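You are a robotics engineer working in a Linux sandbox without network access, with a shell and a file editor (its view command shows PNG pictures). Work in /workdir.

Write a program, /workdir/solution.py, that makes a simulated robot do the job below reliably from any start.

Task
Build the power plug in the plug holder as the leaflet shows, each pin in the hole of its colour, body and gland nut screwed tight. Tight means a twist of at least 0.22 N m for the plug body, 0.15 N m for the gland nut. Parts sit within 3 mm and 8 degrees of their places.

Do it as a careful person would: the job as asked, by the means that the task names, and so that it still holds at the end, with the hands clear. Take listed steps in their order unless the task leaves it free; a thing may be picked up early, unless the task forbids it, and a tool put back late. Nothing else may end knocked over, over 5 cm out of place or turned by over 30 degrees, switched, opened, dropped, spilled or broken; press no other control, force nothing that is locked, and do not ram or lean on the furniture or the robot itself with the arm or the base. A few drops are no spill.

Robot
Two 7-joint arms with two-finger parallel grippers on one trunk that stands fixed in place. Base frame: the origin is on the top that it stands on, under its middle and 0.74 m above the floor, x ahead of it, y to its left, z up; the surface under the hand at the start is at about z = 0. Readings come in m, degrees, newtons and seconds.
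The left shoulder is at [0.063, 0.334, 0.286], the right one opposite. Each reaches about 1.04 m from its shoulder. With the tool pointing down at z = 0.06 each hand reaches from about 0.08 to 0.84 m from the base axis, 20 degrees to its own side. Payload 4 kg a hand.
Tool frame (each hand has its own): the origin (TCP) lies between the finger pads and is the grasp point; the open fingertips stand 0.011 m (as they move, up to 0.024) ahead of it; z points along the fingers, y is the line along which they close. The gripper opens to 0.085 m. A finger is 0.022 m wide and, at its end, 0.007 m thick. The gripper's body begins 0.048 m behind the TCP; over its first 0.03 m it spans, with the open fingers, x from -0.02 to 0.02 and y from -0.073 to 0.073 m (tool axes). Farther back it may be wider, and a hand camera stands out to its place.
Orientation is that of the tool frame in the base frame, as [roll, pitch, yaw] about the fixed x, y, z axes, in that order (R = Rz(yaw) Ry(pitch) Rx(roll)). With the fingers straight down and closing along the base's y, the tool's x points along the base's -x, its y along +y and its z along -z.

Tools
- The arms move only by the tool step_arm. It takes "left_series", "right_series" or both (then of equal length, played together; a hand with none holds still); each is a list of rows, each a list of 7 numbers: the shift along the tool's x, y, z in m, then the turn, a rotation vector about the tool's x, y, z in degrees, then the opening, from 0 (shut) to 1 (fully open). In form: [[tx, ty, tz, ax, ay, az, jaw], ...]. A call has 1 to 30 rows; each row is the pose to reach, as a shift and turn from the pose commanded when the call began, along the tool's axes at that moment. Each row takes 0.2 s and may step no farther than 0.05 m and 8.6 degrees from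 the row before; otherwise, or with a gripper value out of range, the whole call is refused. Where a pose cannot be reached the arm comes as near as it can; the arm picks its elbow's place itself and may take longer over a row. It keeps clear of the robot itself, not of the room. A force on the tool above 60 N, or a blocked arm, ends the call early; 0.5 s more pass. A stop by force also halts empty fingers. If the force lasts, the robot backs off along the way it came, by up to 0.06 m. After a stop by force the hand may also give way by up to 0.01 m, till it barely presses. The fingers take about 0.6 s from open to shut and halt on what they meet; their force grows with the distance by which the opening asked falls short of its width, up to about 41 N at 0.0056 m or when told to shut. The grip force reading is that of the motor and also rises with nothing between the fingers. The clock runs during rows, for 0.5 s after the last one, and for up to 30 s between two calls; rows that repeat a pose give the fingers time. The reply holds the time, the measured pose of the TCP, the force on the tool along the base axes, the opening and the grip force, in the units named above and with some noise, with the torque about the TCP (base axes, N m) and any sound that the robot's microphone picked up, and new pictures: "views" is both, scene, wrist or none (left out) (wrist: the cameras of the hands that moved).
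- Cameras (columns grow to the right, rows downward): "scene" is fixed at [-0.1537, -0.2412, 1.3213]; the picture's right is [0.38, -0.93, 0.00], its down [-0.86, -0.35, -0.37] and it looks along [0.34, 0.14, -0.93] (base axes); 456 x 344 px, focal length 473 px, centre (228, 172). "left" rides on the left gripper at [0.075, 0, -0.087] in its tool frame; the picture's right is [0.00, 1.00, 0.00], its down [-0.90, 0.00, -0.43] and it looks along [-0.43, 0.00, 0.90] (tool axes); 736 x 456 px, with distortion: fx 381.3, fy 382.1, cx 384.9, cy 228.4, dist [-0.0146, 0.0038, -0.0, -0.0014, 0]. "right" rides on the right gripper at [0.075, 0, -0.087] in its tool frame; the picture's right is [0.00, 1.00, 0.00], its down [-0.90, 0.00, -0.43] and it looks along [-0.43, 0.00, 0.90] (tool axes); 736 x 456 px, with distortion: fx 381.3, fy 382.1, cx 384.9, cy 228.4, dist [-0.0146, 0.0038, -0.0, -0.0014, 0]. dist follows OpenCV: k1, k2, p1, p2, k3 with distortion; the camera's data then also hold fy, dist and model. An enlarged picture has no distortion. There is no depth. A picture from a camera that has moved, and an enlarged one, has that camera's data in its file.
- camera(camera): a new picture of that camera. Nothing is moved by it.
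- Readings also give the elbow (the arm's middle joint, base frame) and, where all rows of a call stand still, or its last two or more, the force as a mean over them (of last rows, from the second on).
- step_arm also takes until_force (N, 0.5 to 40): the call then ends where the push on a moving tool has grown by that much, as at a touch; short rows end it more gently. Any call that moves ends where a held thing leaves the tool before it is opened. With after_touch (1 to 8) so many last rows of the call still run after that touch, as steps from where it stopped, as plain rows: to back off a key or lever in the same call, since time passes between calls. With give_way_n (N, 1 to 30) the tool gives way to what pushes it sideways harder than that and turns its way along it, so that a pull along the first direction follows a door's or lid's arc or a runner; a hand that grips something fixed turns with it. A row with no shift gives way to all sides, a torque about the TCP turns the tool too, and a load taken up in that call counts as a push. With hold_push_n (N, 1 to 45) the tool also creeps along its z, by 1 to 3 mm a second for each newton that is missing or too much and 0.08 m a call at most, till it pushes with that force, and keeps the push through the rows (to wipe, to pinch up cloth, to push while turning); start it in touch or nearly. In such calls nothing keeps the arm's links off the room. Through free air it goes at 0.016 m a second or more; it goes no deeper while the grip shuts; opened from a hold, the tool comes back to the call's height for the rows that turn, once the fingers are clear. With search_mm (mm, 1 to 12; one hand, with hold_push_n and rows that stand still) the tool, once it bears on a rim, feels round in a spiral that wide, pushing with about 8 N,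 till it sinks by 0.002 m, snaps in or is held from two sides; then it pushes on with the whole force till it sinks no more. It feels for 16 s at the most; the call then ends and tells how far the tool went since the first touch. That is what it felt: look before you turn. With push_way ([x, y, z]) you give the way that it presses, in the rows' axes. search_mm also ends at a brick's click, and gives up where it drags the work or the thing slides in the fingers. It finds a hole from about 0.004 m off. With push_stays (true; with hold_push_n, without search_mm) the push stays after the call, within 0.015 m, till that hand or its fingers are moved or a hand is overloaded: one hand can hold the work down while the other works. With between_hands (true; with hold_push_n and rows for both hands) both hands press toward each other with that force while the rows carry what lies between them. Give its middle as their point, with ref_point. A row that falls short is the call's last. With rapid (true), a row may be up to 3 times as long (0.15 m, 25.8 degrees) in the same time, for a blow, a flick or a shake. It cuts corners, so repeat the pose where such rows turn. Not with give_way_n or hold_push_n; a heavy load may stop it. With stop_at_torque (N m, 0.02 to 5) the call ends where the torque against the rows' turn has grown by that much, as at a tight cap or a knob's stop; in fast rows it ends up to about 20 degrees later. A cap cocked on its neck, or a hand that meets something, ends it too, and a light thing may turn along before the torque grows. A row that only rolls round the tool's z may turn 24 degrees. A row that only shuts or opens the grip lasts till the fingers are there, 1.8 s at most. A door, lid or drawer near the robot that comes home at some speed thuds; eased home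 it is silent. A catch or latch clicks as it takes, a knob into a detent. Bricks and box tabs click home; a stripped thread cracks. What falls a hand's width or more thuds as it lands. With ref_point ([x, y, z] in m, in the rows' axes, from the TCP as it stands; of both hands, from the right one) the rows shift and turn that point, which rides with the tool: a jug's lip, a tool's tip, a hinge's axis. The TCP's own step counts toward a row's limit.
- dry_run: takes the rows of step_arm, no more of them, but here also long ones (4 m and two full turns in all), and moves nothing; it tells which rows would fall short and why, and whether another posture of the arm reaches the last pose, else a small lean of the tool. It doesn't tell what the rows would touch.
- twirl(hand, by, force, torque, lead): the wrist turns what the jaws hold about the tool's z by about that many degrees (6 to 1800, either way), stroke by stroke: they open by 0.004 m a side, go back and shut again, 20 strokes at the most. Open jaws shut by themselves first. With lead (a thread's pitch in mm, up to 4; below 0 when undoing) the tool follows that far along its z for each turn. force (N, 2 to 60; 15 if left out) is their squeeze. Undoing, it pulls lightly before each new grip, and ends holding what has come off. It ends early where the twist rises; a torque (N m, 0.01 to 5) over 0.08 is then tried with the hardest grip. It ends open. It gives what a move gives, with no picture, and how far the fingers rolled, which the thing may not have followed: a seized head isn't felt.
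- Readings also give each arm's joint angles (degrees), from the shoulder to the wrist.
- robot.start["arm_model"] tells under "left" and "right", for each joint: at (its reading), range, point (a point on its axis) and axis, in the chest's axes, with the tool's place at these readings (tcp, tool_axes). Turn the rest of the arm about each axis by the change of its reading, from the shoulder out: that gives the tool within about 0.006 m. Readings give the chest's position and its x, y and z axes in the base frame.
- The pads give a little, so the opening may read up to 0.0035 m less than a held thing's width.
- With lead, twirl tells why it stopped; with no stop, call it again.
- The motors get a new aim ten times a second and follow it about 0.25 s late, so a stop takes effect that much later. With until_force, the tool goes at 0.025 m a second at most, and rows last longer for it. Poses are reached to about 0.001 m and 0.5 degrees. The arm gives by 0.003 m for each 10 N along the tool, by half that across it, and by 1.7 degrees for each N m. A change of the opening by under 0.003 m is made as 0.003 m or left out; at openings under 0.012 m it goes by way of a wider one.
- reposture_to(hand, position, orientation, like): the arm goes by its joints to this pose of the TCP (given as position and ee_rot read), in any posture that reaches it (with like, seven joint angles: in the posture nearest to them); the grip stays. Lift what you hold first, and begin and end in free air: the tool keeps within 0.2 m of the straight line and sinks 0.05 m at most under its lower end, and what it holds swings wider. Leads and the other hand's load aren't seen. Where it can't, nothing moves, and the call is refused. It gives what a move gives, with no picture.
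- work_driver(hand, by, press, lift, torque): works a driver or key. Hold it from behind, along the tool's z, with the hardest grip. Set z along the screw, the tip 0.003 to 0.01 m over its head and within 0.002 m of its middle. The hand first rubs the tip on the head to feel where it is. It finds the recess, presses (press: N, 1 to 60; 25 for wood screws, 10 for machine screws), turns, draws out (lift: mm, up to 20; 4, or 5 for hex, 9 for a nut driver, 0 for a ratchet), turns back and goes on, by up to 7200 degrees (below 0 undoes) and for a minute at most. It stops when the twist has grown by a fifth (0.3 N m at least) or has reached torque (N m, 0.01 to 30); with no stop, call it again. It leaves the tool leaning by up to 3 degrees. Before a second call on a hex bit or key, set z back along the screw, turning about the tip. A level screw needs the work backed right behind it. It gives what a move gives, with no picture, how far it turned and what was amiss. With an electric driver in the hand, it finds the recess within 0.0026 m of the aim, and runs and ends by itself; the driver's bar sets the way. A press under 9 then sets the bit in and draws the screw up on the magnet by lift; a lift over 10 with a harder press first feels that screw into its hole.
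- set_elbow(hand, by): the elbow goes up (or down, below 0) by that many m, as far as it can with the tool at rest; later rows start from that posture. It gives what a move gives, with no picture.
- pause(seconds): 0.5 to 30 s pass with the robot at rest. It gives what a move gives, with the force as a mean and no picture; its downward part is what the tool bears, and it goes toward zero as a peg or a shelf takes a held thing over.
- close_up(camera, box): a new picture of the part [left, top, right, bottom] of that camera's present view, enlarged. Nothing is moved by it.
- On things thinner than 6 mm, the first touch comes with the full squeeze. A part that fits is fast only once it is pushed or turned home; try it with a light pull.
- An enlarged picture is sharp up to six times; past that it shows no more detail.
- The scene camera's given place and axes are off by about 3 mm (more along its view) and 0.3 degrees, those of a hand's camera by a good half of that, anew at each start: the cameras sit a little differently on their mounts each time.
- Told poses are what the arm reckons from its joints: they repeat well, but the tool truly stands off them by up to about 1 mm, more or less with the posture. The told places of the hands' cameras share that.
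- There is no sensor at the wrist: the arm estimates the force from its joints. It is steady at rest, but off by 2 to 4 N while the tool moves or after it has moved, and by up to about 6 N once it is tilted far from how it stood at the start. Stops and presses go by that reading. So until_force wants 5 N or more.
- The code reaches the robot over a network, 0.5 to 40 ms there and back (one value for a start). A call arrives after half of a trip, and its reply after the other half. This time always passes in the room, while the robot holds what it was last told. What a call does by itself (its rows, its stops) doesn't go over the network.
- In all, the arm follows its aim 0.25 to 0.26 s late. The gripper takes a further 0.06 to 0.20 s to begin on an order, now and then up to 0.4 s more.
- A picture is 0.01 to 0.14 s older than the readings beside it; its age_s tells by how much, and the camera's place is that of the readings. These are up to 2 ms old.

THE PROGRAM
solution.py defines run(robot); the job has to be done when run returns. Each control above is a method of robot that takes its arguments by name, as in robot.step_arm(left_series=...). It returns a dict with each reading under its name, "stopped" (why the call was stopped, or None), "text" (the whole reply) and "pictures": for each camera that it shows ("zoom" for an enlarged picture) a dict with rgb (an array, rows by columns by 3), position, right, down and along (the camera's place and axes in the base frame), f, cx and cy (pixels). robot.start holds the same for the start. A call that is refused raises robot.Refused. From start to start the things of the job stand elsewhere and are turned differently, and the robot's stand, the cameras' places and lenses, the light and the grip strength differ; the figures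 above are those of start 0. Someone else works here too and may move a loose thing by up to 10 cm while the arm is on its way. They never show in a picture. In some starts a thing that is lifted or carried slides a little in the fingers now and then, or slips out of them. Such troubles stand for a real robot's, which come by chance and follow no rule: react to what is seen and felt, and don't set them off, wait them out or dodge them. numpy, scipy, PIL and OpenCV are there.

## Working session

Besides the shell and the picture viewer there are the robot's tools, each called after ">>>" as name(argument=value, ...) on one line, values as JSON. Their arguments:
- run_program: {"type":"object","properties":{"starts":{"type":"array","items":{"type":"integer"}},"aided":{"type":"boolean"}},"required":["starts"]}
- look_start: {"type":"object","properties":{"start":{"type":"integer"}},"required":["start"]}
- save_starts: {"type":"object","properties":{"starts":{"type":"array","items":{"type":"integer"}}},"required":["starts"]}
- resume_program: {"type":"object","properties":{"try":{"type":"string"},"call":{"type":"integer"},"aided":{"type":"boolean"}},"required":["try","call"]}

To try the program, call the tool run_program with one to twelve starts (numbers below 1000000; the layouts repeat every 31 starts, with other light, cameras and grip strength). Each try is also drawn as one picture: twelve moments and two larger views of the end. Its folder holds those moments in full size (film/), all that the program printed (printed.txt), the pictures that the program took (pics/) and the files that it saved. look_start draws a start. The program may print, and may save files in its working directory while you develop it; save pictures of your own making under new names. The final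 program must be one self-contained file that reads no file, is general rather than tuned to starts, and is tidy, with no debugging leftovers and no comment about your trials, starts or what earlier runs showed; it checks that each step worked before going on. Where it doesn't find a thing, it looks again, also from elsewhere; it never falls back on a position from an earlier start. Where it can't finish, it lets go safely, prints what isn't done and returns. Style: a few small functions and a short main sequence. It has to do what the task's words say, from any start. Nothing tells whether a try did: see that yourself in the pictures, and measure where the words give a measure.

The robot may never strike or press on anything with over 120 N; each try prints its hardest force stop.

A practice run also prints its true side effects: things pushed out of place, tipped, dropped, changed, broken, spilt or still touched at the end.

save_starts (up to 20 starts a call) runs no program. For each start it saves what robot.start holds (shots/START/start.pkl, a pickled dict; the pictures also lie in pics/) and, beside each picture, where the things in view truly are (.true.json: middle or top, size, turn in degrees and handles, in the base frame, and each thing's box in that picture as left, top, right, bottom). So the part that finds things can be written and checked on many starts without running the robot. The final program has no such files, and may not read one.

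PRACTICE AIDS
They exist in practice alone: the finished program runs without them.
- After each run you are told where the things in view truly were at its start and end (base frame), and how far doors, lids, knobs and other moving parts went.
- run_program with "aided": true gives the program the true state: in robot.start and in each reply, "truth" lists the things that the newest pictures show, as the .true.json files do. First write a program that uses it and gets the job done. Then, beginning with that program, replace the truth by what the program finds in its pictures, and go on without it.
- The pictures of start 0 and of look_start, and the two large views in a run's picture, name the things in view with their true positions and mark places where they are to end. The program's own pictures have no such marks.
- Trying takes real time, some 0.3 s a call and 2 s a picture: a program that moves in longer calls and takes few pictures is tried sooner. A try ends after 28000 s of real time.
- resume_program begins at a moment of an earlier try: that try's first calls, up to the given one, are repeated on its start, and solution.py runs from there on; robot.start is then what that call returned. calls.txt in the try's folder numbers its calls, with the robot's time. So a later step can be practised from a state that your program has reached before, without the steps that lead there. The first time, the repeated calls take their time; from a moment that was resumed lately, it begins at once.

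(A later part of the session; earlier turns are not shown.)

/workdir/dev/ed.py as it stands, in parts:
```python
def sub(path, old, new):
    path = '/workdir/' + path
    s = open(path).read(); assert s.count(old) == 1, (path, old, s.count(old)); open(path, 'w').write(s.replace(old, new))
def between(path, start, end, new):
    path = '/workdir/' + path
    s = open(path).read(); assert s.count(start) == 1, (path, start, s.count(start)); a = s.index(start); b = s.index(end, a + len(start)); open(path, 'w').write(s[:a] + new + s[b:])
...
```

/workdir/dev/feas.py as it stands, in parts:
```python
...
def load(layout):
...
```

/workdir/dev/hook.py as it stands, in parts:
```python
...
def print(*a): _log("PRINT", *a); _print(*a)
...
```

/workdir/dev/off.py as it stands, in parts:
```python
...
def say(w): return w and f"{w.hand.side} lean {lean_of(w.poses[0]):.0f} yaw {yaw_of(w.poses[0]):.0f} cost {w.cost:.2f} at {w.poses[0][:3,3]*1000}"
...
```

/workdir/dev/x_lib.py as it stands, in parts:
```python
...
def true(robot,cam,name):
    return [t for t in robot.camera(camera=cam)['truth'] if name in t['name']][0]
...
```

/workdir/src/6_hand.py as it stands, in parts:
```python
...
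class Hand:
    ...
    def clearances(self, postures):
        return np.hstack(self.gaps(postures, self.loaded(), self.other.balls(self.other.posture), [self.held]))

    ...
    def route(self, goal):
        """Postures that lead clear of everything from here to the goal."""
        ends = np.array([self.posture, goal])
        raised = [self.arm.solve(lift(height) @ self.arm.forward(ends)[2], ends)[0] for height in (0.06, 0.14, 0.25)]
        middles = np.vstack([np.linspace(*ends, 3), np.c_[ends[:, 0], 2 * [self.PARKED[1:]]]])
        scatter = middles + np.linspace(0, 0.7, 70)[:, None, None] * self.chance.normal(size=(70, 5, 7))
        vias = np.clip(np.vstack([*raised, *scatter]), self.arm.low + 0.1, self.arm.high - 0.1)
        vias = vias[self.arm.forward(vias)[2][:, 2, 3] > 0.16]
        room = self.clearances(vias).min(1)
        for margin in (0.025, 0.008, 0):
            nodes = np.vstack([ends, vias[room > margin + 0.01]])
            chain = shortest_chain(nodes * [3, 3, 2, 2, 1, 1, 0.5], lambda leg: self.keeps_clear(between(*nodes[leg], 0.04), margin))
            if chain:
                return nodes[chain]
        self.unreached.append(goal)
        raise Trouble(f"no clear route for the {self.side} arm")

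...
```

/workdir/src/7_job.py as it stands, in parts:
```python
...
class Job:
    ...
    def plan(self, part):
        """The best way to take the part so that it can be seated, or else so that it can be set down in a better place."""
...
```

```bash
cd /workdir; cat src/3_vision.py src/5_finding.py
```

```text
# ---------------------------------------------------------------- measuring by edges

class Camera:
    """A pinhole camera with the lens of the picture."""

    def __init__(self, picture, pose):
        self.lens = np.array([[picture["f"], 0, picture["cx"]], [0, picture.get("fy", picture["f"]), picture["cy"]], [0, 0, 1.0]])
        self.lens[:2, 2] -= 0.5
        self.size, self.pose = np.array(picture["rgb"].shape[1::-1]), pose

    eye = property(lambda self: self.pose[:3, 3])

    def but(self, **changes):
        changed = copy.copy(self)
        vars(changed).update(changes)
        return changed

    def pixels(self, points):
        seen = (np.asarray(points) - self.eye) @ self.pose[:3, :3] @ self.lens.T
        return seen[..., :2] / np.maximum(seen[..., 2:], 1e-6)

    def at_height(self, pixels, z):
        rays = np.insert(np.asarray(pixels, float), 2, 1, axis=-1) @ inv(self.lens).T @ self.pose[:3, :3].T
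        return self.eye + rays * ((z - self.eye[2]) / rays[..., 2:])

    def pixel_size(self, point):
        """In mm, at the point."""
        return 1000 * (point - self.eye) @ self.pose[:3, 2] / self.lens[0, 0]

    def shows(self, pixels, border=2):
        return ((pixels >= border) & (pixels < self.size - border)).all(-1)


class View(Camera):
    """A picture together with its camera."""

    def __init__(self, picture, pose):
        super().__init__(picture, pose)
        self.rgb = np.ascontiguousarray(picture["rgb"])
        if "dist" in picture:
            self.rgb = cv2.undistort(self.rgb, self.lens, np.array(picture["dist"], float))
        tone = cv2.GaussianBlur(np.sqrt(self.rgb.astype(np.float32) / 255 + 0.01), (0, 0), 0.8)
        self.slopes = [cv2.Sobel(tone, cv2.CV_32F, i, 1 - i, scale=1 / 8) for i in (1, 0)]

    @cached_property
    def masks(self):
        """Where the picture shows the mat, and where each colour of the parts."""
        smooth = cv2.GaussianBlur(self.rgb.astype(np.float32) / 255, (0, 0), 0.5)
        hue, saturation, value = cv2.split(cv2.cvtColor(smooth, cv2.COLOR_RGB2HSV))
        teal = (hue > 138) & (hue < 182) & (saturation > 0.4) & (value > 0.15)
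        tint, rich, bright = np.percentile([hue[teal], saturation[teal], value[teal]], 60, axis=1) if teal.any() else (160, 0.6, 0.5)
        pale, dark = saturation < 0.58 * rich, value < 0.5 * bright
        mat = (np.abs(hue - tint) < 15) & ~pale & (value > 0.3 * bright)
        masks = {"mat": mat, "any": ~mat, "light": pale & ~dark, "black": dark, "yellow": ~pale & ~dark & (hue > 17) & (hue < 90),
                 "red": binary_dilation(~pale & (value > 0.3 * bright) & (np.abs(wrap(hue + 3)) < 20))}
        return {name: mask.astype(np.float32) for name, mask in masks.items()}

    @cached_property
    def maps(self):
        """At half size, how clearly an edge runs in each of twelve directions."""
        du, dv = (cv2.resize(slope, None, fx=0.5, fy=0.5, interpolation=cv2.INTER_AREA) for slope in self.slopes)
        power = [np.linalg.norm(du * np.cos(a) + dv * np.sin(a), axis=2) for a in np.arange(12) * np.pi / 12]
        clear = [np.maximum(power[i] - power[i - 6], 0) for i in range(12)]
        return np.stack([cv2.GaussianBlur(c / (c + 0.015), (0, 0), 1.0) for c in clear])

    def contrast(self, edges, offsets):
        """How sharply the colour changes across the edges, and not along them, so many pixels beside them."""
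        pixels, normals = (values[:, None] for values in traces(self, edges))
        du, dv = (sample(slope, pixels + offsets[:, None] * normals) for slope in self.slopes)
        across = np.linalg.norm(du * normals[..., :1] + dv * normals[..., 1:], axis=-1)
        along = np.linalg.norm(dv * normals[..., :1] - du * normals[..., 1:], axis=-1)
        return np.maximum(across - along, 0)


def sample(image, pixels):
    grid = pixels.reshape(-1, pixels.shape[-2], 2).astype(np.float32)
    return cv2.remap(image, grid, None, cv2.INTER_LINEAR).reshape(pixels.shape[:-1] + image.shape[2:])


def visible_edges(view, pieces, hiding=()):
    """The edges of the (shape, pose) pieces that neither they nor the hiding ones cover."""
    edges = np.concatenate([carry(pose, shape.edges(carry(inv(pose), view.eye))) for shape, pose in pieces])
    edges = edges[view.shows(view.pixels(edges[:, 0]))]
    rays = view.eye - edges[:, 0]
    steps = np.r_[0.0004:0.004:0.0006, 0.004:np.linalg.norm(rays, axis=1).max(initial=0) - 0.04:0.0016][:, None, None]
    probes = edges[:, 0] + steps * rays / np.linalg.norm(rays, axis=1, keepdims=True)
    free = np.ones(len(edges), bool)
    for shape, pose in [*pieces, *hiding]:
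        free &= ~shape.holds(carry(inv(pose), probes)).any(0)
    return edges[free]


def traces(view, edges):
    """Where the edges lie in the picture, and their normals there."""
    ends = view.pixels(edges)
    normals = (ends[:, 1] - ends[:, 0])[:, ::-1] * [1, -1]
    return ends.mean(1), normals / (np.linalg.norm(normals, axis=1, keepdims=True) + 1e-9)


def sway(view, points, pivot):
    """How the points move in the picture with each of the six motions about the pivot."""
    return np.stack([view.pixels(carry(nudge(six, pivot), points)) - view.pixels(points) for six in 1e-5 * np.eye(6)], -1) / 1e-5


def best_shift(view, edges, pivot, spread):
    """The motion, within the spread, whose shift in the picture lays the edges on most contrast."""
    pixels, normals = traces(view, edges)
    gain = sway(view, edges[:, 0], pivot).mean(0) * spread
    cover = gain @ gain.T + np.eye(2)
    wide, high = np.minimum(1.5 * np.sqrt(np.diag(cover)), 100).astype(int)
    maps = np.pad(view.maps, ((0, 0), (high, high + 1), (wide, wide + 1)))
    kinds = np.round(np.arctan2(normals[:, 1], normals[:, 0]) * 12 / np.pi).astype(int) % 12
    corners = np.round((pixels - 0.5) / 2).astype(int)
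    votes = sum(maps[kind, v:v + 2 * high + 1, u:u + 2 * wide + 1] for kind, (u, v) in zip(kinds, corners))
    shifts = 2.0 * np.stack(np.meshgrid(np.arange(-wide, wide + 1), np.arange(-high, high + 1)), -1)
    votes = votes * (1 - 0.02 * np.sum(shifts @ inv(cover) * shifts, -1))
    return spread * (gain.T @ np.linalg.solve(cover, shifts.reshape(-1, 2)[votes.argmax()]))


def fit(view, pieces, pivot, spread, hiding=()):
    """The share of the pieces' edges that the picture shows, and the motion that lays them there.

    The spread holds the doubt about the pose, in mm and degrees along the axes of the pivot."""
    spread, six = np.r_[np.array(spread[:3]) / 1000, np.radians(spread[3:])], np.zeros(6)
    for width in (None, 6, 4, 2.5, 1.5):
        edges = visible_edges(view, [(shape, nudge(six, pivot) @ pose) for shape, pose in pieces], hiding)
        if len(edges) < 20:
            return 0.0, np.eye(4)
        if width is None:
            six = best_shift(view, edges, pivot, spread * [1, 1, 1, 0, 0, 0])
            continue
        gain = np.einsum("ni,nij->nj", traces(view, edges)[1], sway(view, edges[:, 0], pivot)) * spread
        offsets, step = np.linspace(-3 * width, 3 * width, 31), np.zeros(6)
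        contrast = view.contrast(edges, offsets)
        for _ in range(6):
            near = contrast ** 2 * np.exp(-0.5 * ((offsets - (gain @ step)[:, None]) / width) ** 2) + 1e-12
            weight = near.max(1) / (near.max(1) + 0.015 ** 2) / width ** 2
            pull = gain.T @ (weight * (near @ offsets) / near.sum(1)) - 4 * six / (spread + 1e-12)
            step = np.linalg.solve(gain.T * weight @ gain + 4 * np.eye(6), pull)
        six = six + step * spread
    peak = contrast[:, 12:19].max(1)
    return np.mean(peak / (peak + 0.01) * (peak >= 0.8 * contrast[:, 5:26].max(1))), nudge(six, pivot)


def measure(view, shape, poses, spread, hiding=()):
    """The best score, and its pose, of a shape that is fitted from each of the poses."""
    fits = [fit(view, [(shape, pose)], pose @ lift(shape.height / 2), spread, hiding) for pose in poses]
    return best((score, motion @ pose) for (score, motion), pose in zip(fits, poses))


def likely_spins(view, shape, pose, hiding):
    """The few turns of the pose about its axis at which the picture shows most of the shape's edges."""
    poses = np.array([pose @ turn("z", angle) for angle in range(0, 360, 3)])
    peaks = [view.contrast(visible_edges(view, [(shape, pose)], hiding), np.arange(-4, 5)).max(1) for pose in poses]
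    votes = np.array([np.sum(peak / (peak + 0.01) - 0.4) for peak in peaks])
    votes[(votes < np.roll(votes, 1)) | (votes < np.roll(votes, -1))] = -np.inf
    return poses[np.argsort(-votes)[:3]]


def best(results):
    return max(results, key=lambda result: result[0])


def colour_costs(view, patches):
    """How unlike each of the five patches of points is to each pin colour."""
    seen = np.median(sample(view.rgb, view.pixels(patches)), axis=1)
    known = np.array(list(PIN_COLOURS.values()), float)
    return np.linalg.norm(seen[:, None] / seen.mean() - known / known.mean(), axis=2)


# ---------------------------------------------------------------- finding things on the mat

def silhouette(camera, shape, pose):
    mask = np.zeros(camera.size[::-1], np.uint8)
    for hull in shape.hulls:
        corners = np.clip(camera.pixels(carry(pose, hull)), -3000, 3000)
        cv2.fillConvexPoly(mask, cv2.convexHull(np.int32(16 * corners)), 1, shift=4)
    return mask


def match(view, thing, pose, reach=3, grain=1):
    """How well the thing's colour gives way to the mat at its silhouette, and the pose within reach where it does best.

    Reach and grain are in mm. The score is 1 at best, 0 where the place is hidden, and below 0 where there is only mat."""
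    points = carry(pose, thing.shape.hull)
    pixels, middle, reach = view.pixels(points), points.mean(0), reach // grain
    scale = view.pixel_size(middle) / grain
    if scale <= 0 or not view.shows(pixels).any() or np.ptp(pixels) * scale > 2000:
        return 0.0, pose
    size = np.int32(scale * np.ptp(pixels, axis=0)) + 14
    crop = np.array([[scale, 0, 7 - scale * pixels[:, 0].min()], [0, scale, 7 - scale * pixels[:, 1].min()], [0, 0, 1]])
    inside = silhouette(view.but(lens=crop @ view.lens, size=size), thing.shape, pose)
    depth = cv2.distanceTransform(inside, cv2.DIST_L2, 3) - cv2.distanceTransform(1 - inside, cv2.DIST_L2, 3)
    rim, surround = (depth > 1.2) & (depth < 3), (depth < -1.5) & (depth > -5)
    colour, mat = (cv2.warpAffine(view.masks[name], crop[:2] + [0, 0, reach], size + 2 * reach) for name in (thing.colour, "mat"))
    filled, free, empty = (cv2.matchTemplate(mask, np.float32(band / band.sum()), cv2.TM_CCORR)
                           for mask, band in ((colour, rim), (mat, surround), (mat * (1 - colour), rim)))
    _, score, _, shift = cv2.minMaxLoc(filled * free - 0.7 * empty)
    return score, frame(view.at_height(view.pixels(middle) + (np.array(shift) - reach) / scale, middle[2]) - middle) @ pose


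def patches(view, thing, others, bench):
    """The middle, and the doubt about it (mm), of each patch of the thing's colour that the others don't explain."""
    mask = np.uint8(view.masks[thing.colour])
    for other in others:
        mask[binary_dilation(silhouette(view, other.shape, other.pose), iterations=2)] = 0
    off_mat, size = Bench.CELL * distance_transform_edt(~bench.mat), 1000 * np.ptp(thing.shape.hull, axis=0).max()
    for left, top, width, height, area in cv2.connectedComponentsWithStats(mask)[2][1:]:
        middle = view.at_height([left + width / 2, top + height / 2], 0.015)
        scale = view.pixel_size(middle)
        extent = scale * max(width, height)
        if 0.3 * size < extent < 2.5 * size + 30 and area * scale ** 2 > 4 * size and off_mat[bench.cells(middle)] < 0.07:
            yield middle * [1, 1, 0], int(min(10 + abs(extent - size) / 2, 70))


def laid(shape):
    """The pose of a shape that lies on its side, along x."""
    return lift(shape.radius) @ turn("y", 90) @ lift(-shape.height / 2)


def flipped(shape, pose):
    return pose @ lift(shape.height) @ turn("x", 180)


def rests(shape):
    """The poses in which a shape can rest on the mat at the origin."""
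    spins = [turn("z", angle) for angle in range(0, 360, 15)]
    if shape in (HOLDER, RACK):
        return spins[:12]
    if shape.height < shape.radius:
        return spins[:1]
    return [spins[0], flipped(shape, spins[0])] * (not isinstance(shape, Pin)) + [spin @ laid(shape) for spin in spins]


def tumbles(thing):
    """The poses in which a fallen thing may lie at its place: any way up, and propped up on any side."""
    shape, poses = thing.shape, [thing.pose, flipped(thing.shape, thing.pose)][:len(rests(thing.shape))]
    propped = [turn("zxz", [-yaw, 15, yaw]) @ pose for yaw in range(0, 360, 60) for pose in poses]
    for pose in rests(shape) + propped:
        x, y, _ = thing.centre - carry(pose, (0, 0, shape.height / 2))
        poses.append(frame((x, y, -carry(pose, shape.hull)[:, 2].min())) @ pose)
    return poses


def find(thing, views, bench, least):
    """The pose in which the thing shows best in one view and is not missing in another, or None."""
    found = [(least, None)]
    others = bench.others([thing])
    for view in views:
        for middle, reach in patches(view, thing, others, bench):
            guesses = [match(view, thing, frame(middle) @ rest, reach, grain=2) for rest in rests(thing.shape)]
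            for score, pose in (guesses[0], best(guesses)):
                pivot = frame(carry(pose, (0, 0, thing.shape.height / 2)))
                free = isinstance(thing.shape, Pin) or all(other.gap(pivot[:3, 3]) > 0.004 for other in others)
                if score > 0.15 and free and all(np.linalg.norm(pivot[:3, 3] - miss) > 0.015 for miss in thing.mistaken):
                    pose = best(match(view, thing, nudge([0, 0, 0, 0, 0, angle], pivot) @ pose, 6) for angle in np.arange(-4, 5) / 30)[1]
                    scores = [match(other, thing, pose)[0] for other in views]
                    found.append((max(scores) + min(0, *scores) + 0.04 * (tilt(pose) < 45), pose))
    return best(found)[1]
```

```bash
cd /workdir; cat dev/feas.py dev/off.py dev/ed.py dev/hook.py dev/t15.py dev/s.py
```

```text
from off import *
import time
RUNS = {}
for d in sorted(glob.glob('/workdir/runs/0[45]*_start*')):
    if glob.glob(d + '/st/*.pkl') and os.path.basename(d)[:3] >= '046' and os.path.basename(d)[:3] != '048': RUNS.setdefault(int(d.split('start')[1]) % 31, os.path.basename(d))
class Got(Exception): pass
def load(layout):
    run = RUNS[layout]; first = min(int(os.path.basename(f)[:-4]) for f in glob.glob(f'/workdir/runs/{run}/st/*'))
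    job, by = restore(run, first); b = job.bench; mat = b.mat; b.pallor = b.pallor * 0
    for v in pics(run, 1, first):
        px = v.pixels(b.GRID); b.pallor += v.shows(px) * sample(v.masks["light"] - v.masks["yellow"], px)
    b.chart()
    for h in job.hands:
        h.reply = {**h.reply, f"{h.side}_joint angles": np.degrees(Hand.PARKED), f"{h.side}_opening": 0.085}; h.parked = True
        def travel(way, h=h):
            h.route(way.posture); raise Got(way)
        h.travel = travel
    return job, by
def attempt(job, f, *a):
    for n in range(6):
        try: f(*a); return "?"
        except Got as g: return "ok" + "r" * n
        except Trouble as t:
            if "route" not in str(t): return "NO"
    return "NOROUTE"
def pickable(job, p):
    for h in job.hands: h.barred, h.unreached = [], []
    p.cramped = False; out = ""
    for n in range(8):
        w = job.plan(p)
        if not w and not p.cramped: p.cramped = True; out += "c"; continue
        if not w:
            pose = p.pose; r = attempt(job, lambda: (setattr(p, "pose", pose), job.shove(p))); p.pose = pose; return out + "shove-" + r
        try: w.hand.travel(w)
        except Got: return out + "ok"
        except Trouble: out += "r"
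    return out + "NOROUTE"
def draw(job):
    b = job.bench; im = np.zeros(b.mat.shape + (3,), np.uint8); im[b.mat] = (60, 120, 0); im[b.covered()] = (200, 200, 200)
    im[b.fences[0][0] < 0] = (0, 150, 150); im[b.fences[4][0] < 0] = (0, 0, 150); im[b.fences[3][0] < 0] = (0, 0, 220)
    return cv2.resize(im[::-1, ::-1][25:115, 25:190], None, fx=2, fy=2, interpolation=cv2.INTER_NEAREST)
if __name__ == "__main__":
    if sys.argv[1] == "maps":
        ims = [cv2.putText(draw(load(l)[0]), str(l), (5, 170), 0, 0.6, (255, 255, 255)) for l in sorted(RUNS)]; ims += [ims[0] * 0] * (-len(ims) % 5)
        cv2.imwrite("a.png", np.vstack([np.hstack(ims[i:i + 5]) for i in range(0, len(ims), 5)])); sys.exit()
    for layout in (sorted(RUNS)[int(sys.argv[1][1]):: 2] if sys.argv[1][0] == "h" else map(int, sys.argv[1:])):
        t = time.time(); job, by = load(layout); notes = []
        for p in job.parts:
            r = pickable(job, p)
            if r != "ok": notes.append(f"{p.name}:{r}")
            p.pose = p.place; p.on_plug = True
            job.hands[0].parked = False; r = attempt(job, job.check, p) if p.name in ("shell", "nut") else "ok"; job.hands[0].parked = True
            if r != "ok": notes.append(f"check {p.name}:{r}")
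            if p.shape is RING:
                for bearing in range(0, 360, 30):
                    p.pose = p.place @ hooked(bearing); r = attempt(job, job.unhook, p)
                    if r != "ok": notes.append(f"unhook{bearing}:{r}")
                p.pose = p.place; r = attempt(job, job.press_home, p)
                if r != "ok": notes.append(f"press:{r}")
            if p.thread:
                r = attempt(job, job.screw, p); p.tight = True; p.pose = p.place
                if r != "ok": notes.append(f"screw {p.name}:{r}")
            job.stack.append(p)
        print(layout, notes, f"{time.time() - t:.0f}s", flush=True)
import sys, gzip, pickle; sys.path.insert(0, '/workdir/dev')
from full import *
np.set_printoptions(suppress=True, linewidth=200, precision=2)
class R:
    class Refused(Exception): pass
def restore(run, call):
    d = pickle.load(gzip.open(f'/workdir/runs/{run}/st/{call}.pkl')); r = R()
    r.start = {**pickle.load(open(f'/workdir/shots/{int(run.split("start")[1]) % 31}/start.pkl', 'rb')), **d["start"]}
    job = Job(r); by = {t.name: t for t in job.bench.things}
    for n, v in d["things"].items(): vars(by[n]).update(v)
    job.stack = [by[n] for n in d["stack"]]; vars(job.bench).update(d["bench"]); job.bench.chart()
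    for h, v in zip(job.hands, d["hands"]): vars(h).update(v); h.held = by.get(v["held"])
    return job, by
def say(w): return w and f"{w.hand.side} lean {lean_of(w.poses[0]):.0f} yaw {yaw_of(w.poses[0]):.0f} cost {w.cost:.2f} at {w.poses[0][:3,3]*1000}"
import json, glob, os
def pics(run, a, b):
    out = []
    for f in sorted(glob.glob(f'/workdir/runs/{run}/pics/*t.png'), key=lambda f: int(os.path.basename(f).split('_')[0])):
        if a <= int(os.path.basename(f).split('_')[0]) <= b:
            j = json.load(open(f[:-3] + 'json')); j['rgb'] = cv2.imread(f)[:, :, ::-1]
            out.append(View(j, frame(j['position'], Rotation.from_matrix(np.array([j['right'], j['down'], j['along']]).T).as_matrix())))
    return out
def sub(path, old, new):
    path = '/workdir/' + path
    s = open(path).read(); assert s.count(old) == 1, (path, old, s.count(old)); open(path, 'w').write(s.replace(old, new))
def between(path, start, end, new):
    path = '/workdir/' + path
    s = open(path).read(); assert s.count(start) == 1, (path, start, s.count(start)); a = s.index(start); b = s.index(end, a + len(start)); open(path, 'w').write(s[:a] + new + s[b:])
J, H, F, R, V, S, G = (f'src/{n}.py' for n in ('7_job', '6_hand', '5_finding', '4_room', '3_vision', '2_shapes', '1_geometry'))


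# ======== development hooks
import time as _time, traceback as _tb, pickle as _pk
np.set_printoptions(suppress=True, linewidth=220, precision=2)
_LOG = open("log.txt", "w"); _S = dict(t=0, n=0, calls=0, tag="", truth={}, depth=0)
def _log(*a): _LOG.write(f"{_S['t']:6.1f} #{_S['calls']:<3} " + " ".join(str(x) for x in a) + "\n"); _LOG.flush()
def _six(p): return np.r_[p[:3, 3] * 1000, rotvec(p)].round(1)
_print = print
def print(*a): _log("PRINT", *a); _print(*a)
class _Spy:
    def __init__(s, r): s.r = r; s.start = r.start; s.Refused = r.Refused; _S["o"] = r.start
    def __getattr__(s, name):
        def f(**k):
            try: o = getattr(s.r, name)(**k)
            except s.r.Refused as e:
                h = k.get("hand")
                if name == "reposture_to": _log("REFUSED", h, "from", _S["o"][h + "_joint angles"], _S["o"][h + "_position"], "to", np.round(k["like"]).tolist(), np.round(k["position"], 3).tolist(), "other", np.round(_S["o"][{"left": "right", "right": "left"}[h] + "_joint angles"]).tolist())
                raise
            if "left_position" in o: _S["o"] = o
            _S["calls"] += 1; _S["t"] = o.get("time", _S["t"])
            tr = o.get("truth") or []
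            for t in (tr["things"] if isinstance(tr, dict) else tr): _S["truth"][t["name"]] = t
            h = k.get("hand") or ("left" if "left_series" in k else "right")
            if o.get("stopped") or name == "twirl": _log("  ", name, "STOP", (o["stopped"] or "").replace("the force on the tool changed by as much as was asked", "until_force").split("; the commanded")[0][:110], np.array(o[h + "_ft_force"]), "z", o[h + "_position"][2], [l for l in o["text"].split("\n") if "rolled" in l or "strokes" in l])
            for l in o.get("text", "").split("\n"):
                if l.startswith("sound"): _log("  ", l)
            return o
        return f
def _true(name):
    key = name.replace(" pin", " contact pin")
    t = [t for n, t in _S["truth"].items() if n.endswith(key)]
    return f"true {np.array(t[0]['centre']) * 1000} yaw {wrap(t[0]['yaw'] - 90):.0f} tilt {t[0]['tilt']}" if t else ""
_fit = fit
def fit(view, pieces, pivot, spread, hiding=()):
    score, motion = _fit(view, pieces, pivot, spread, hiding)
    _S.setdefault("fits", []).append((score, view, [(s, motion @ p) for s, p in pieces], hiding, _six(inv(pivot) @ motion @ pivot)))
    return score, motion
def _draw(name):
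    fits = _S.pop("fits", []); out = []
    for view in {id(f[1]): f[1] for f in fits}.values():
        mine = [f for f in fits if f[1] is view]; f = max(mine, key=lambda f: f[0])
        im = view.rgb[:, :, ::-1].copy()
        for u in view.pixels(visible_edges(view, f[2], f[3]).mean(1)): cv2.circle(im, tuple(np.int32(u * 8)), 6, (255, 255, 0), -1, cv2.LINE_AA, 3)
        _S["n"] += 1; cv2.imwrite(f"o{_S['n']:03d}_{name.replace(' ', '_')}.jpg", im[::-1, ::-1], [1, 85])
        out.append(f"o{_S['n']} {[round(float(m[0]), 2) for m in mine]} {f[4]}")
    return " | ".join(out)
def _wrap(cls, name, tell):
    old = getattr(cls, name)
    def new(self, *a, **k):
        t0 = _time.process_time()
        try: r = old(self, *a, **k)
        except Trouble as e:
            _log(name, "TROUBLE", e, _draw(name)); raise
        _log(name, *tell(self, r, *a), f"[{_time.process_time() - t0:.1f}s]"); return r
    setattr(cls, name, new)
def _way(w): return f"{w.hand.side} lean {lean_of(w.poses[0]):.0f} yaw {np.degrees(np.arctan2(w.poses[0][1,1], w.poses[0][0,1])) - 90:.0f} cost {w.cost:.2f} at {w.poses[0][:3,3]*1000}"
_wrap(Job, "search", lambda j, r, things, *a: [len(r), *(f"{t.name} {(t.centre*1000).round()} tilt {tilt(t.pose):.0f};" if t.pose is not None else t.name + " NONE" for t in things), _true(things[0].name), _draw("glance")[:0], [(h.mount[:3,3]*1000-[75,0,-87.3]).round(1).tolist() for h in j.hands]])
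_wrap(Job, "read_rack", lambda j, r: [_draw("rack"), [(p.name[:5], round(p.pose[1, 3] * 1000)) for p in j.parts if p.is_pin]])
_wrap(Job, "plan", lambda j, w, p: [p.name, w and _way(w)])
_wrap(Job, "sight", lambda j, r, h, p, *a: [p.name, r, _draw("sight_" + p.name), (p.centre * 1000).round(1), f"yaw {heading(p.pose):.1f} tilt {tilt(p.pose):.0f}", _true(p.name)])
_wrap(Job, "sight_held", lambda j, r, h, p: [p.name, _draw("held_" + p.name), _way(h.way), h.opening])
_wrap(Job, "sight_stack", lambda j, r, *a: [_draw("stack")])
def _absent(j, p, r):
    if not r or p is j.parts[-1] or (p.thread and not p.tight): return ""
    n = j.parts[j.parts.index(p) + 1]; f = _S["fits"][-1]; keep = list(_S["fits"])
    sc = measure(f[1], n.shape, [n.place], [1, 1, 3, 1, 1, 0.01], list(f[3]) + [(p.shape, p.pose)])[0]; _S["fits"] = keep
    def tint(q, pose, hid):
        px = f[1].pixels(visible_edges(f[1], [(q.shape, pose)], hid)[:, 0]); m = cv2.dilate(f[1].masks[q.colour], np.ones((9, 9)))
        return sample(m, px).mean() if len(px) else -1
    return f"tint {tint(p, p.pose, f[3]):.2f} absent {n.name[:5]} {sc:.2f} tint {tint(n, n.place, list(f[3]) + [(p.shape, p.pose)]):.2f}"
_wrap(Job, "check", lambda j, r, p, *a: [p.name, r, _absent(j, p, r), _draw("check_" + p.name), _six(inv(p.place) @ p.pose), _true(p.name)])
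_wrap(Job, "press_home", lambda j, r, p: [r, _draw("press")[:0], _say(next(h for h in j.hands if not h.parked), "ring") if _S["truth"] else ""])
_wrap(Job, "shove", lambda j, r, p: [p.name, "to", (p.last_seen * 1000).round(), _way(next(h for h in j.hands if not h.parked).way)])
for _n in ("insert", "set_down", "unhook", "screw"): _wrap(Job, _n, lambda j, r, *a, _n=_n: [_draw(_n)])
_let_go = Hand.let_go
def _lg(h, o): _log("   let_go", h.held.name, "part at", _six(inv(h.held.place) @ h.pose @ inv(h.grasp)), np.array(h.reading("ft_force"))); _let_go(h, o)
Hand.let_go = _lg
_travel = Hand.travel
def _tv(h, way):
    t0, c0 = _S["t"], _S.get("follows", 0)
    try: _travel(h, way)
    finally: _log("   travel", h.side, "JOINTS" if _S.get("follows", 0) > c0 else "glide", h.held.name if h.held else "", f"{_S['t'] - t0:.1f}s", np.degrees(h.posture).round(), "off", np.degrees(h.posture - way.posture).round()[[0, 2, 4, 6]])
Hand.travel = _tv
_route = Hand.route
def _rt(h, goal):
    if goal is not h.PARKED: _S["follows"] = _S.get("follows", 0) + 1
    return _route(h, goal)
Hand.route = _rt
_move = Hand.move
def _mv(h, *g, **k):
    r = _move(h, *g, **k)
    if not r and not h.reply["stopped"]: _log("SHORT", _six(inv(g[-1]) @ h.pose), h.reply["text"][:200].replace("\n", " "))
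    return r
Hand.move = _mv
_feel = Hand.feel_in
def _fl(h, w):
    p = h.pose; _feel(h, w); _log("   FEEL", (h.pose - p)[:3, 3] * 1000, [l for l in h.reply["text"].split("\n") if not l.startswith(("left_", "right_", "time", "chest"))][:3])
Hand.feel_in = _fl
_run = run
def run(robot):
    try: _run(_Spy(robot))
    except Exception: _log(_tb.format_exc()); raise
    _log("END", _time.process_time())
import os as _os
def _dump(job):
    _os.makedirs("st", exist_ok=True)
    keep = lambda o, names: {n: getattr(o, n) for n in names if hasattr(o, n)}
    _pk.dump(dict(things={t.name: keep(t, ("pose", "last_seen", "fell", "upset", "verified", "on_plug", "tight")) for t in job.bench.things}, stack=[t.name for t in job.stack],
                  bench=keep(job.bench, ("floor", "seen", "mat", "pallor")),
                  hands=[{**keep(h, ("aim", "jaw", "mount", "mount_score", "parked", "grasp")), "held": h.held and h.held.name} for h in job.hands],
                  start={k: v for k, v in job.hands[0].robot.start.items() if k in ("arm_model", "chest position")},
                  pictures={s: {**p, "rgb": np.zeros(p["rgb"].shape[:2], bool)[:, :, None]} for s, p in job.hands[0].robot.start["pictures"].items()}),
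             _gz.open(f"st/{_S['calls']}.pkl", "wb"))
import gzip as _gz
def _before(name):
    old = getattr(Job, name)
    def new(self, *a, **k):
        _dump(self); _log("STATE", name, *[x.name for x in a if hasattr(x, "name")]); return old(self, *a, **k)
    setattr(Job, name, new)
for _n in ("build_in", "unhook", "find_again", "shove"): _before(_n)
def _restore(robot, path):
    d = _pk.load(_gz.open("/workdir/runs/" + path)); spy = _Spy(robot); spy.start = {**robot.start, **d["start"], "pictures": d["pictures"]}
    job = Job(spy); by = {t.name: t for t in job.bench.things}
    for n, v in d["things"].items(): vars(by[n]).update(v)
    job.stack = [by[n] for n in d["stack"]]; vars(job.bench).update(d["bench"]); job.bench.chart()
    for h, v in zip(job.hands, d["hands"]): vars(h).update(v); h.held = by.get(v["held"])
    return job, by
def _say(hand, *names):
    hand.robot.camera(camera=hand.side)
    return " | ".join(n + " " + _true(n)[5:] for n in names)
from feas import *
for layout, name in ((9, "blue pin"), (15, "blue pin"), (25, "shell"), (16, "cage")):
    job, by = load(layout)
    for p in job.parts[:job.parts.index(by[name])]: p.pose = p.place; job.stack.append(p)
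    w = job.plan(by[name]); h = w.hand; print(layout, say(w), np.degrees(w.posture).round())
    P = np.linspace(h.posture, w.posture, 9); a, t = h.gaps(P, h.loaded(), h.other.balls(h.other.posture), [h.held])
    print(np.c_[a[:, :2], a[:, 2:].min(1), a[:, 2:].argmin(1) / 1000, t.min(1), t.argmin(1) / 1000, h.arm.forward(P)[2][:, :3, 3]].round(3)[3:] * 1000)
    for k in range(3):
        try: print(np.degrees(h.route(w.posture)).round())
        except Trouble as e: print(e)
import sys,glob,re
for d in sorted(sum((glob.glob(f'runs/{a}*') for a in sys.argv[1:]),[])):
    L=open(d+'/log.txt').read().split('\n'); print('==',d, next((l.split()[0] for l in L if ' END' in l),'NO END'))
    last=None
    for l in L:
        if re.search(r'PRINT|DROP|LOST| shove |set_down|press_home False|REFUSED|SHORT|FEEL|JOINTS \w|Traceback|Error|check (?!ring).* False|sight .* False|sound',l) or ('STOP' in l and 'until_force' not in l and 'twirl' not in l):
            key=l[12:]
            if key!=last: print(l[:200])
            last=key
```

```bash
cd /workdir; sh dev/build.sh dev/hook.py; cd dev; cat build.sh; time python3 t15.py 2>&1 | head -80
```

```text
cd /workdir; cat src/[1-6]*.py > dev/core.py
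if [ -f src/7_job.py ]; then cat src/[1-7]*.py > dev/full.py; cat dev/full.py "$@" > solution.py; python3 -c "import solution"; fi
9 right lean -0 yaw 180 cost 0.94 at [ 229.81 -110.83   95.9 ] [ -1.  10. -59. 123.  11.  53. -64.]
[[ 284.  224.  -24.   13.  156.   33.  285.  -63.  670.]
 [ 281.  231.   45.   12.  233.   33.  314.  -38.  560.]
 [ 301.  227.  109.   11.  252.   35.  323.  -38.  450.]
 [ 291.  214.  156.    9.  226.    6.  310.  -55.  349.]
 [ 293.  191.  193.    8.  215.   36.  277.  -82.  265.]
 [ 308.  144.  204.    0.  110.   20.  230. -111.  203.]]
no clear route for the right arm
[[ 48. -27. -43.  49.  72. 108. -31.]
 [ 28. -19. -34.  65.  74. 108. -43.]
 [ -1.  10. -59. 123.  11.  53. -64.]]
no clear route for the right arm
15 right lean -0 yaw 180 cost 0.92 at [ 229.77 -109.9    96.58] [ -1.  10. -59. 122.  11.  53. -64.]
[[ 284.  223.  -24.   13.  156.   33.  285.  -63.  671.]
 [ 281.  231.   44.   12.  233.   33.  313.  -38.  560.]
 [ 301.  227.  109.   11.  252.   35.  322.  -37.  450.]
 [ 291.  214.  156.    9.  249.   35.  309.  -55.  349.]
 [ 292.  192.  193.    8.  232.    7.  277.  -81.  266.]
 [ 307.  145.  204.    0.  110.   20.  230. -110.  204.]]
no clear route for the right arm
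[[ 48. -27. -43.  49.  72. 108. -31.]
 [ 28. -19. -34.  65.  74. 108. -43.]
 [ -1.  10. -59. 122.  11.  53. -64.]]
no clear route for the right arm
25 right lean 0 yaw 68 cost 0.74 at [141.11  53.81  51.06] [ 41.  30. -53. 107.  29.  57. 141.]
[[229. 221. -26.  13. 125.  33. 272.   4. 687.]
 [237. 231.  25.  13. 171.  33. 281.  65. 576.]
 [213. 238.  94.  13. 165.  33. 270.  98. 460.]
 [137. 239. 132.  13. 143.  36. 241. 105. 348.]
 [109. 223. 138.  13. 110.  36. 197.  88. 251.]
 [148. 207. 113.  18.  65.   7. 141.  54. 173.]]
no clear route for the right arm
no clear route for the right arm
no clear route for the right arm
16 left lean 0 yaw 152 cost 0.54 at [156.69 -49.3   41.64] [ 47.  30. -41. 110.  26.  49. -73.]
[[ 185.  226.  -12.   13.  154.   16.  285.   -9.  681.]
 [ 200.  237.   44.   13.  211.   16.  295.  -70.  565.]
 [ 197.  244.  113.   10.  225.   35.  285. -103.  442.]
 [ 131.  243.  145.   12.  204.   35.  256. -108.  325.]
 [ 115.  236.  150.   13.  126.   19.  211.  -88.  221.]
 [ 141.  222.  121.   18.   77.    0.  157.  -49.  138.]]
[[ 48. -27. -43.  49.  72. 108. -31.]
 [ 46.  -6. -18.  58.  60.  97. -43.]
 [ 47.  30. -41. 110.  26.  49. -73.]]
[[ 48. -27. -43.  49.  72. 108. -31.]
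 [ 48.  -2. -21.  74.  46.  88. -47.]
 [ 47.  30. -41. 110.  26.  49. -73.]]
[[ 48. -27. -43.  49.  72. 108. -31.]
 [ 47.  -9. -24.  60.  71. 108. -38.]
 [ 47.  30. -41. 110.  26.  49. -73.]]
real	1m23.762s
user	1m23.582s
sys	0m0.400s
```

```bash
cd /workdir/dev; cat > e4.py <<'EOF'
from ed import *
sub(H, """        middles = np.vstack([np.linspace(*ends, 3), np.c_[ends[:, 0], 2 * [self.PARKED[1:]]]])
        scatter = middles + np.linspace(0, 0.7, 70)[:, None, None] * self.chance.normal(size=(70, 5, 7))
""", """        straight = np.linspace(*ends, 21)
        tightest = straight[self.clearances(straight).min(1).argmin()]
        middles = np.vstack([straight[::10], 3 * [tightest], np.c_[ends[:, 0], 2 * [self.PARKED[1:]]]])
        scatter = middles + np.linspace(0.1, 0.7, 40)[:, None, None] * self.chance.normal(size=(40, *middles.shape))
""")
EOF
python3 e4.py; cd ..; sh dev/build.sh dev/hook.py; cd dev; cat > t15.py <<'EOF'
from feas import *
for layout, name in ((9, "blue pin"), (25, "shell"), (16, "cage")):
    job, by = load(layout)
    for p in job.parts[:job.parts.index(by[name])]: p.pose = p.place; job.stack.append(p)
    w = job.plan(by[name]); h = w.hand; print(layout, say(w), np.degrees(w.posture).round())
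    for k in range(5):
        t = time.time()
        try: r = h.route(w.posture); print(np.degrees(r[1:-1]).round().tolist(), h.clearances(np.vstack([between(a, b, 0.04) for a, b in itertools.pairwise(r)]))[:, :22].min().round(3), round(time.time() - t, 1))
        except Trouble as e: print(e)
EOF
time python3 t15.py
```

```text
9 right lean -0 yaw 180 cost 0.94 at [ 229.81 -110.83   95.9 ] [ -1.  10. -59. 123.  11.  53. -64.]
[[35.0, -20.0, -24.0, 68.0, 42.0, 93.0, -41.0]] 0.026 0.3
[[34.0, -21.0, -18.0, 62.0, 50.0, 105.0, -34.0]] 0.052 1.0
[[43.0, -25.0, -31.0, 40.0, 58.0, 108.0, -35.0], [6.0, 5.0, -34.0, 105.0, -5.0, 58.0, -91.0]] 0.027 2.3
[[19.0, -23.0, -5.0, 97.0, 56.0, 90.0, -0.0]] 0.029 1.6
[[29.0, -29.0, -21.0, 65.0, 49.0, 108.0, -52.0]] 0.044 1.0
25 right lean 0 yaw 68 cost 0.74 at [141.11  53.81  51.06] [ 41.  30. -53. 107.  29.  57. 141.]
[[48.0, -13.0, -22.0, 63.0, 48.0, 95.0, 20.0]] 0.027 0.3
[[47.0, -15.0, -16.0, 58.0, 55.0, 107.0, 28.0]] 0.054 1.2
[[42.0, 16.0, -8.0, 72.0, 67.0, 68.0, 11.0]] 0.015 4.9
[[56.0, 9.0, -10.0, 56.0, 30.0, 108.0, -8.0]] 0.026 3.0
[[46.0, -16.0, -26.0, 56.0, 77.0, 106.0, 41.0]] 0.029 0.5
16 left lean 0 yaw 152 cost 0.54 at [156.69 -49.3   41.64] [ 47.  30. -41. 110.  26.  49. -73.]
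[[46.0, -1.0, -12.0, 60.0, 57.0, 95.0, -46.0]] 0.032 0.4
[[48.0, -18.0, -13.0, 56.0, 57.0, 107.0, -35.0]] 0.074 1.6
[[49.0, -19.0, -15.0, 83.0, 28.0, 108.0, -53.0]] 0.028 1.8
[[35.0, -6.0, -22.0, 58.0, 61.0, 108.0, -43.0]] 0.026 0.7
[[32.0, -5.0, -18.0, 62.0, 77.0, 81.0, -49.0]] 0.027 0.9
real	0m24.877s
user	0m24.875s
sys	0m0.240s
```

```bash
cd /workdir/dev; cat t14.py; ls ../shots/30 ../shots/30/pics; ls ../runs | grep -E "start(30|61)$"; ls ../runs/051_start61 ../runs/051_start61/film
```

```text
from feas import *
from t13 import why
job, by = load(30)
for p in job.parts[:9]: p.pose = p.place; job.stack.append(p)
p = by["body"]; print(p.centre, job.holder.pose[:3, 3], p.pose[:3, 2]); b = job.bench
p.cramped = True
def blockers(run, opening, ignore):
    balls = carry_balls(np.array(run), Fingers(opening).balls()); pts = balls[..., :3]; cells = b.cells(balls); out = {}
    for i, (f, top) in enumerate(b.fences): out[f"f{i}"] = corner_gap(f[cells], pts[..., 2] - top) - balls[..., 3]
    for t in b.others(ignore): out[t.name] = t.gap(pts) - balls[..., 3]
    out["floor"] = pts[..., 2] - balls[..., 3]
    return " ".join(f"{k}:{v.min()*1000:.0f}(b{v.min(0).argmin()})" for k, v in out.items() if v.min() < 0 and "pin" not in k)
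for lean in (0, 45, -45):
    for tool in p.grasps(lean)[:1]:
        for roll in (0, -15, 15, -30, 30):
            t = p.pose @ turn("z", roll) @ inv(p.pose) @ tool
            print(lean, round(yaw_of(t)), roll, blockers([t], p.loose, [p]))
for bearing in (90, 270):
    lane = frame(p.centre * [1, 1, 0]) @ turn("z", bearing)
    back = carry(inv(lane) @ p.pose, p.shape.hull)[:, 0].min() - 0.025
    track = lane @ [*(frame((x, 0, 0)) for x in np.linspace(0.06 - 0.03, back, 6)), frame((back, 0, 0.04)), frame((back, 0, 0.1))]
    print("goal room", b.room(carry(lane, [(l, 0, 0) for l in (0.06, 0.11, 0.17)]), b.things))
    for yaw in range(0, 360, 90):
        for lean in (0, -45, 45):
            print(bearing, yaw, lean, blockers(track @ frame((0, 0, 0.002 + abs(lean) / 5000)) @ pointing(yaw, lean) @ lift(-Fingers(0).tip), 0, [p]))
../shots/30:
pics
start.pkl

../shots/30/pics:
000_left.json
000_left.png
000_left.true.json
000_right.json
000_right.png
000_right.true.json
000_scene.json
000_scene.png
000_scene.true.json
034_start30
051_start61
../runs/051_start61:
calls.txt
film
film.png
log.txt
o001_glance.jpg
o002_glance.jpg
o003_glance.jpg
o004_glance.jpg
o005_glance.jpg
o006_glance.jpg
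o007_glance.jpg
o008_rack.jpg
o009_sight_shell.jpg
o010_sight_shell.jpg
o011_held_shell.jpg
o012_stack.jpg
o013_insert.jpg
o014_stack.jpg
o015_check_shell.jpg
o016_sight_carrier.jpg
o017_sight_carrier.jpg
o018_sight_carrier.jpg
o019_held_carrier.jpg
o020_stack.jpg
o021_insert.jpg
o022_stack.jpg
o023_check_carrier.jpg
o024_sight_green_pin.jpg
o025_sight_green_pin.jpg
o026_held_green_pin.jpg
o027_stack.jpg
o028_insert.jpg
o029_stack.jpg
o030_check_green_pin.jpg
o031_sight_brown_pin.jpg
o032_sight_brown_pin.jpg
o033_glance.jpg
o034_sight_brown_pin.jpg
o035_sight_brown_pin.jpg
o036_sight_brown_pin.jpg
o037_sight_brown_pin.jpg
o038_sight_brown_pin.jpg
o039_sight_brown_pin.jpg
o040_sight_brown_pin.jpg
o041_sight_brown_pin.jpg
o042_held_brown_pin.jpg
o043_stack.jpg
o044_insert.jpg
o045_stack.jpg
o046_check_brown_pin.jpg
o047_sight_black_pin.jpg
o048_sight_black_pin.jpg
o049_held_black_pin.jpg
o050_stack.jpg
o051_insert.jpg
o052_stack.jpg
o053_check_black_pin.jpg
o054_sight_grey_pin.jpg
o055_sight_grey_pin.jpg
o056_held_grey_pin.jpg
o057_stack.jpg
o058_insert.jpg
o059_stack.jpg
o060_check_grey_pin.jpg
o061_sight_blue_pin.jpg
o062_sight_blue_pin.jpg
o063_held_blue_pin.jpg
o064_stack.jpg
o065_insert.jpg
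o066_stack.jpg
o067_check_blue_pin.jpg
o068_sight_retainer.jpg
o069_sight_retainer.jpg
o070_sight_retainer.jpg
o071_held_retainer.jpg
o072_stack.jpg
o073_insert.jpg
o074_stack.jpg
o075_check_retainer.jpg
o076_sight_ring.jpg
o077_sight_ring.jpg
o078_held_ring.jpg
o079_stack.jpg
o080_insert.jpg
o081_stack.jpg
o082_check_ring.jpg
o083_stack.jpg
o084_stack.jpg
o085_check_ring.jpg
o086_stack.jpg
o087_sight_body.jpg
o088_glance.jpg
o089_glance.jpg
o090_sight_body.jpg
o091_glance.jpg
o092_glance.jpg
o093_sight_body.jpg
o094_glance.jpg
o095_glance.jpg
o096_sight_body.jpg
o097_glance.jpg
o098_glance.jpg
o099_sight_body.jpg
o100_glance.jpg
o101_glance.jpg
o102_sight_body.jpg
pics
printed.txt
solution.py
st

../runs/051_start61/film:
00_0s.png
01_31s.png
02_56s.png
03_95s.png
04_121s.png
05_156s.png
06_196s.png
07_250s.png
08_311s.png
09_410s.png
10_507s.png
11_608s.png
```

View /workdir/shots/30/pics/000_scene.png

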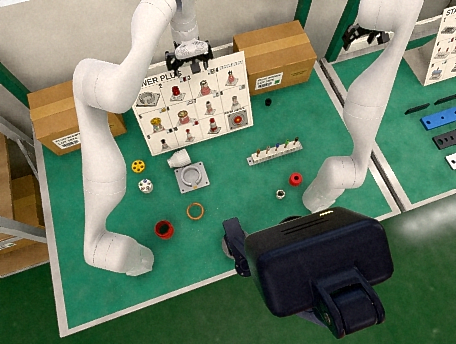

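View /workdir/runs/051_start61/o088_glance.jpg

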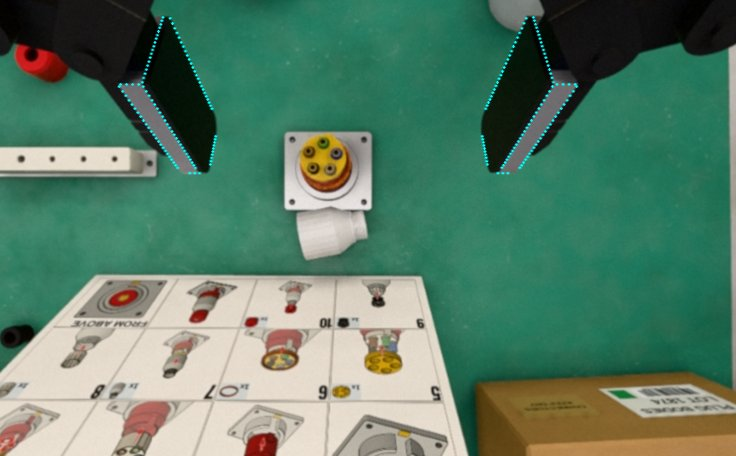

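```bash
cd /workdir/dev; python3 - <<'EOF'
import json
for c in ("scene",):
    t=json.load(open(f'/workdir/shots/30/pics/000_{c}.true.json'))
    for x in (t["things"] if isinstance(t,dict) else t): print(x["name"], x.get("centre"), x.get("size"), x.get("yaw"), x.get("tilt"))
EOF
sed -i 's/^from t13 import why//' t14.py; python3 t14.py
```

```text
plug shell [0.129, 0.222, 0.032] [0.059, 0.062, 0.064] 96.0 0
contact carrier [0.31, 0.247, 0.015] [0.045, 0.047, 0.03] 149.0 0
pin retainer [0.4, 0.256, 0.006] [0.048, 0.048, 0.012] 117.0 0
sealing ring [0.161, 0.101, 0.004] [0.059, 0.059, 0.008] 125.0 0
clamping cage [0.117, -0.214, 0.012] [0.028, 0.028, 0.024] -156.0 0
cable grommet [0.5, -0.319, 0.013] [0.027, 0.027, 0.025] 106.0 0
plug body [0.366, 0.103, 0.03] [0.059, 0.059, 0.079] 89.0 90
gland nut [0.151, -0.289, 0.017] [0.045, 0.045, 0.033] -75.0 0
leaflet [0.521, -0.015, 0.133] [0.42, 0.193, 0.265] -90.0 0
parts carton [0.655, -0.39, 0.075] [0.28, 0.2, 0.15] -92.0 0
strip guide [0.27, -0.885, 0.014] [0.1, 0.01, 0.028] -90.0 0
[0.37 0.1  0.03] [ 0.29  0.08 -0.  ] [-0.13  0.99  0.  ]
0 97 0 f1:-0(b30) holder:-5(b5) shell:-21(b13) carrier:-18(b13) retainer:-19(b14) ring:-14(b13)
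0 97 -15 holder:-10(b11) shell:-30(b13) carrier:-27(b13) retainer:-23(b15) ring:-25(b13)
0 97 15 f0:-4(b30) f1:-9(b30) f2:-1(b32) holder:-1(b7) shell:-5(b13) carrier:-5(b13) retainer:-7(b13) ring:-0(b13)
0 97 -30 holder:-16(b13) shell:-38(b13) carrier:-29(b15) retainer:-24(b34) ring:-26(b14)
0 97 30 f0:-21(b30) f1:-17(b32) f2:-13(b32) f3:-4(b33)
45 97 0 holder:-7(b8) shell:-13(b13) carrier:-10(b13) retainer:-0(b13) ring:-17(b13)
45 97 -15 holder:-10(b11) shell:-22(b13) carrier:-15(b13) ring:-18(b13)
45 97 15 f0:-11(b30) f1:-14(b32) f2:-3(b32) holder:-2(b7) shell:-4(b13) carrier:-1(b13) retainer:-1(b13) ring:-3(b13)
45 97 -30 holder:-22(b13) shell:-24(b13) carrier:-4(b14) ring:-9(b14)
45 97 30 f0:-27(b30) f1:-34(b32) f2:-14(b33)
-45 97 0 f4:-1(b32) holder:-3(b2) shell:-3(b13) ring:-5(b13)
-45 97 -15 holder:-8(b11) shell:-8(b13) carrier:-1(b13) ring:-7(b13)
-45 97 15 f0:-8(b30) f1:-1(b32) f4:-20(b33)
-45 97 -30 holder:-19(b13) shell:-10(b13)
-45 97 30 f0:-13(b31) f1:-13(b32) f4:-46(b33)
goal room [0.06 0.06 0.1 ]
90 0 0 shell:-4(b14) carrier:-6(b15) retainer:-20(b15) ring:-2(b14)
90 0 -45 f4:-13(b32) holder:-2(b13) shell:-10(b15) carrier:-9(b15) retainer:-10(b15) ring:-6(b14)
90 0 45 holder:-1(b13) shell:-16(b15) carrier:-24(b15) retainer:-18(b15) ring:-9(b14)
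90 90 0 f2:-8(b36) f4:-16(b33)
90 90 -45 holder:-12(b30) shell:-28(b31) carrier:-36(b34) retainer:-46(b34) ring:-20(b14)
90 90 45 f0:-27(b36) f1:-57(b36) f2:-77(b36) f3:-66(b16) f4:-33(b32)
90 180 0 shell:-4(b31) carrier:-6(b32) retainer:-20(b32) ring:-2(b31)
90 180 -45 holder:-1(b30) shell:-16(b32) carrier:-24(b32) retainer:-18(b32) ring:-9(b31)
90 180 45 f4:-13(b15) holder:-2(b30) shell:-10(b32) carrier:-9(b32) retainer:-10(b32) ring:-6(b31)
90 270 0 retainer:-2(b36)
90 270 -45 f0:-2(b13) f1:-20(b34) f2:-44(b35) f3:-26(b35) f4:-33(b15)
90 270 45 holder:-12(b13) shell:-28(b14) carrier:-36(b34) retainer:-46(b34) ring:-20(b14)
goal room [0.06 0.06 0.06]
270 0 0 f4:-13(b15) shell:-4(b31) carrier:-6(b32) retainer:-20(b32) ring:-2(b31)
270 0 -45 holder:-2(b30) shell:-16(b32) carrier:-26(b32) retainer:-18(b32) ring:-9(b31)
270 0 45 f4:-13(b15)
270 90 0 retainer:-2(b36)
270 90 -45 f0:-2(b13) f1:-22(b34) f2:-44(b35) f3:-28(b35) f4:-58(b35)
270 90 45 holder:-12(b30) shell:-28(b31) carrier:-36(b34) retainer:-46(b34) ring:-20(b31)
270 180 0 f4:-13(b32) shell:-4(b14) carrier:-6(b15) retainer:-20(b15) ring:-2(b14)
270 180 -45 f4:-13(b32)
270 180 45 holder:-2(b13) shell:-16(b15) carrier:-26(b15) retainer:-18(b15) ring:-9(b14)
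270 270 0 f2:-11(b36) f4:-37(b36)
270 270 -45 holder:-12(b13) shell:-28(b14) carrier:-36(b34) retainer:-46(b34) ring:-20(b14)
270 270 45 f0:-27(b36) f1:-57(b36) f2:-78(b36) f3:-66(b16) f4:-58(b35)
```

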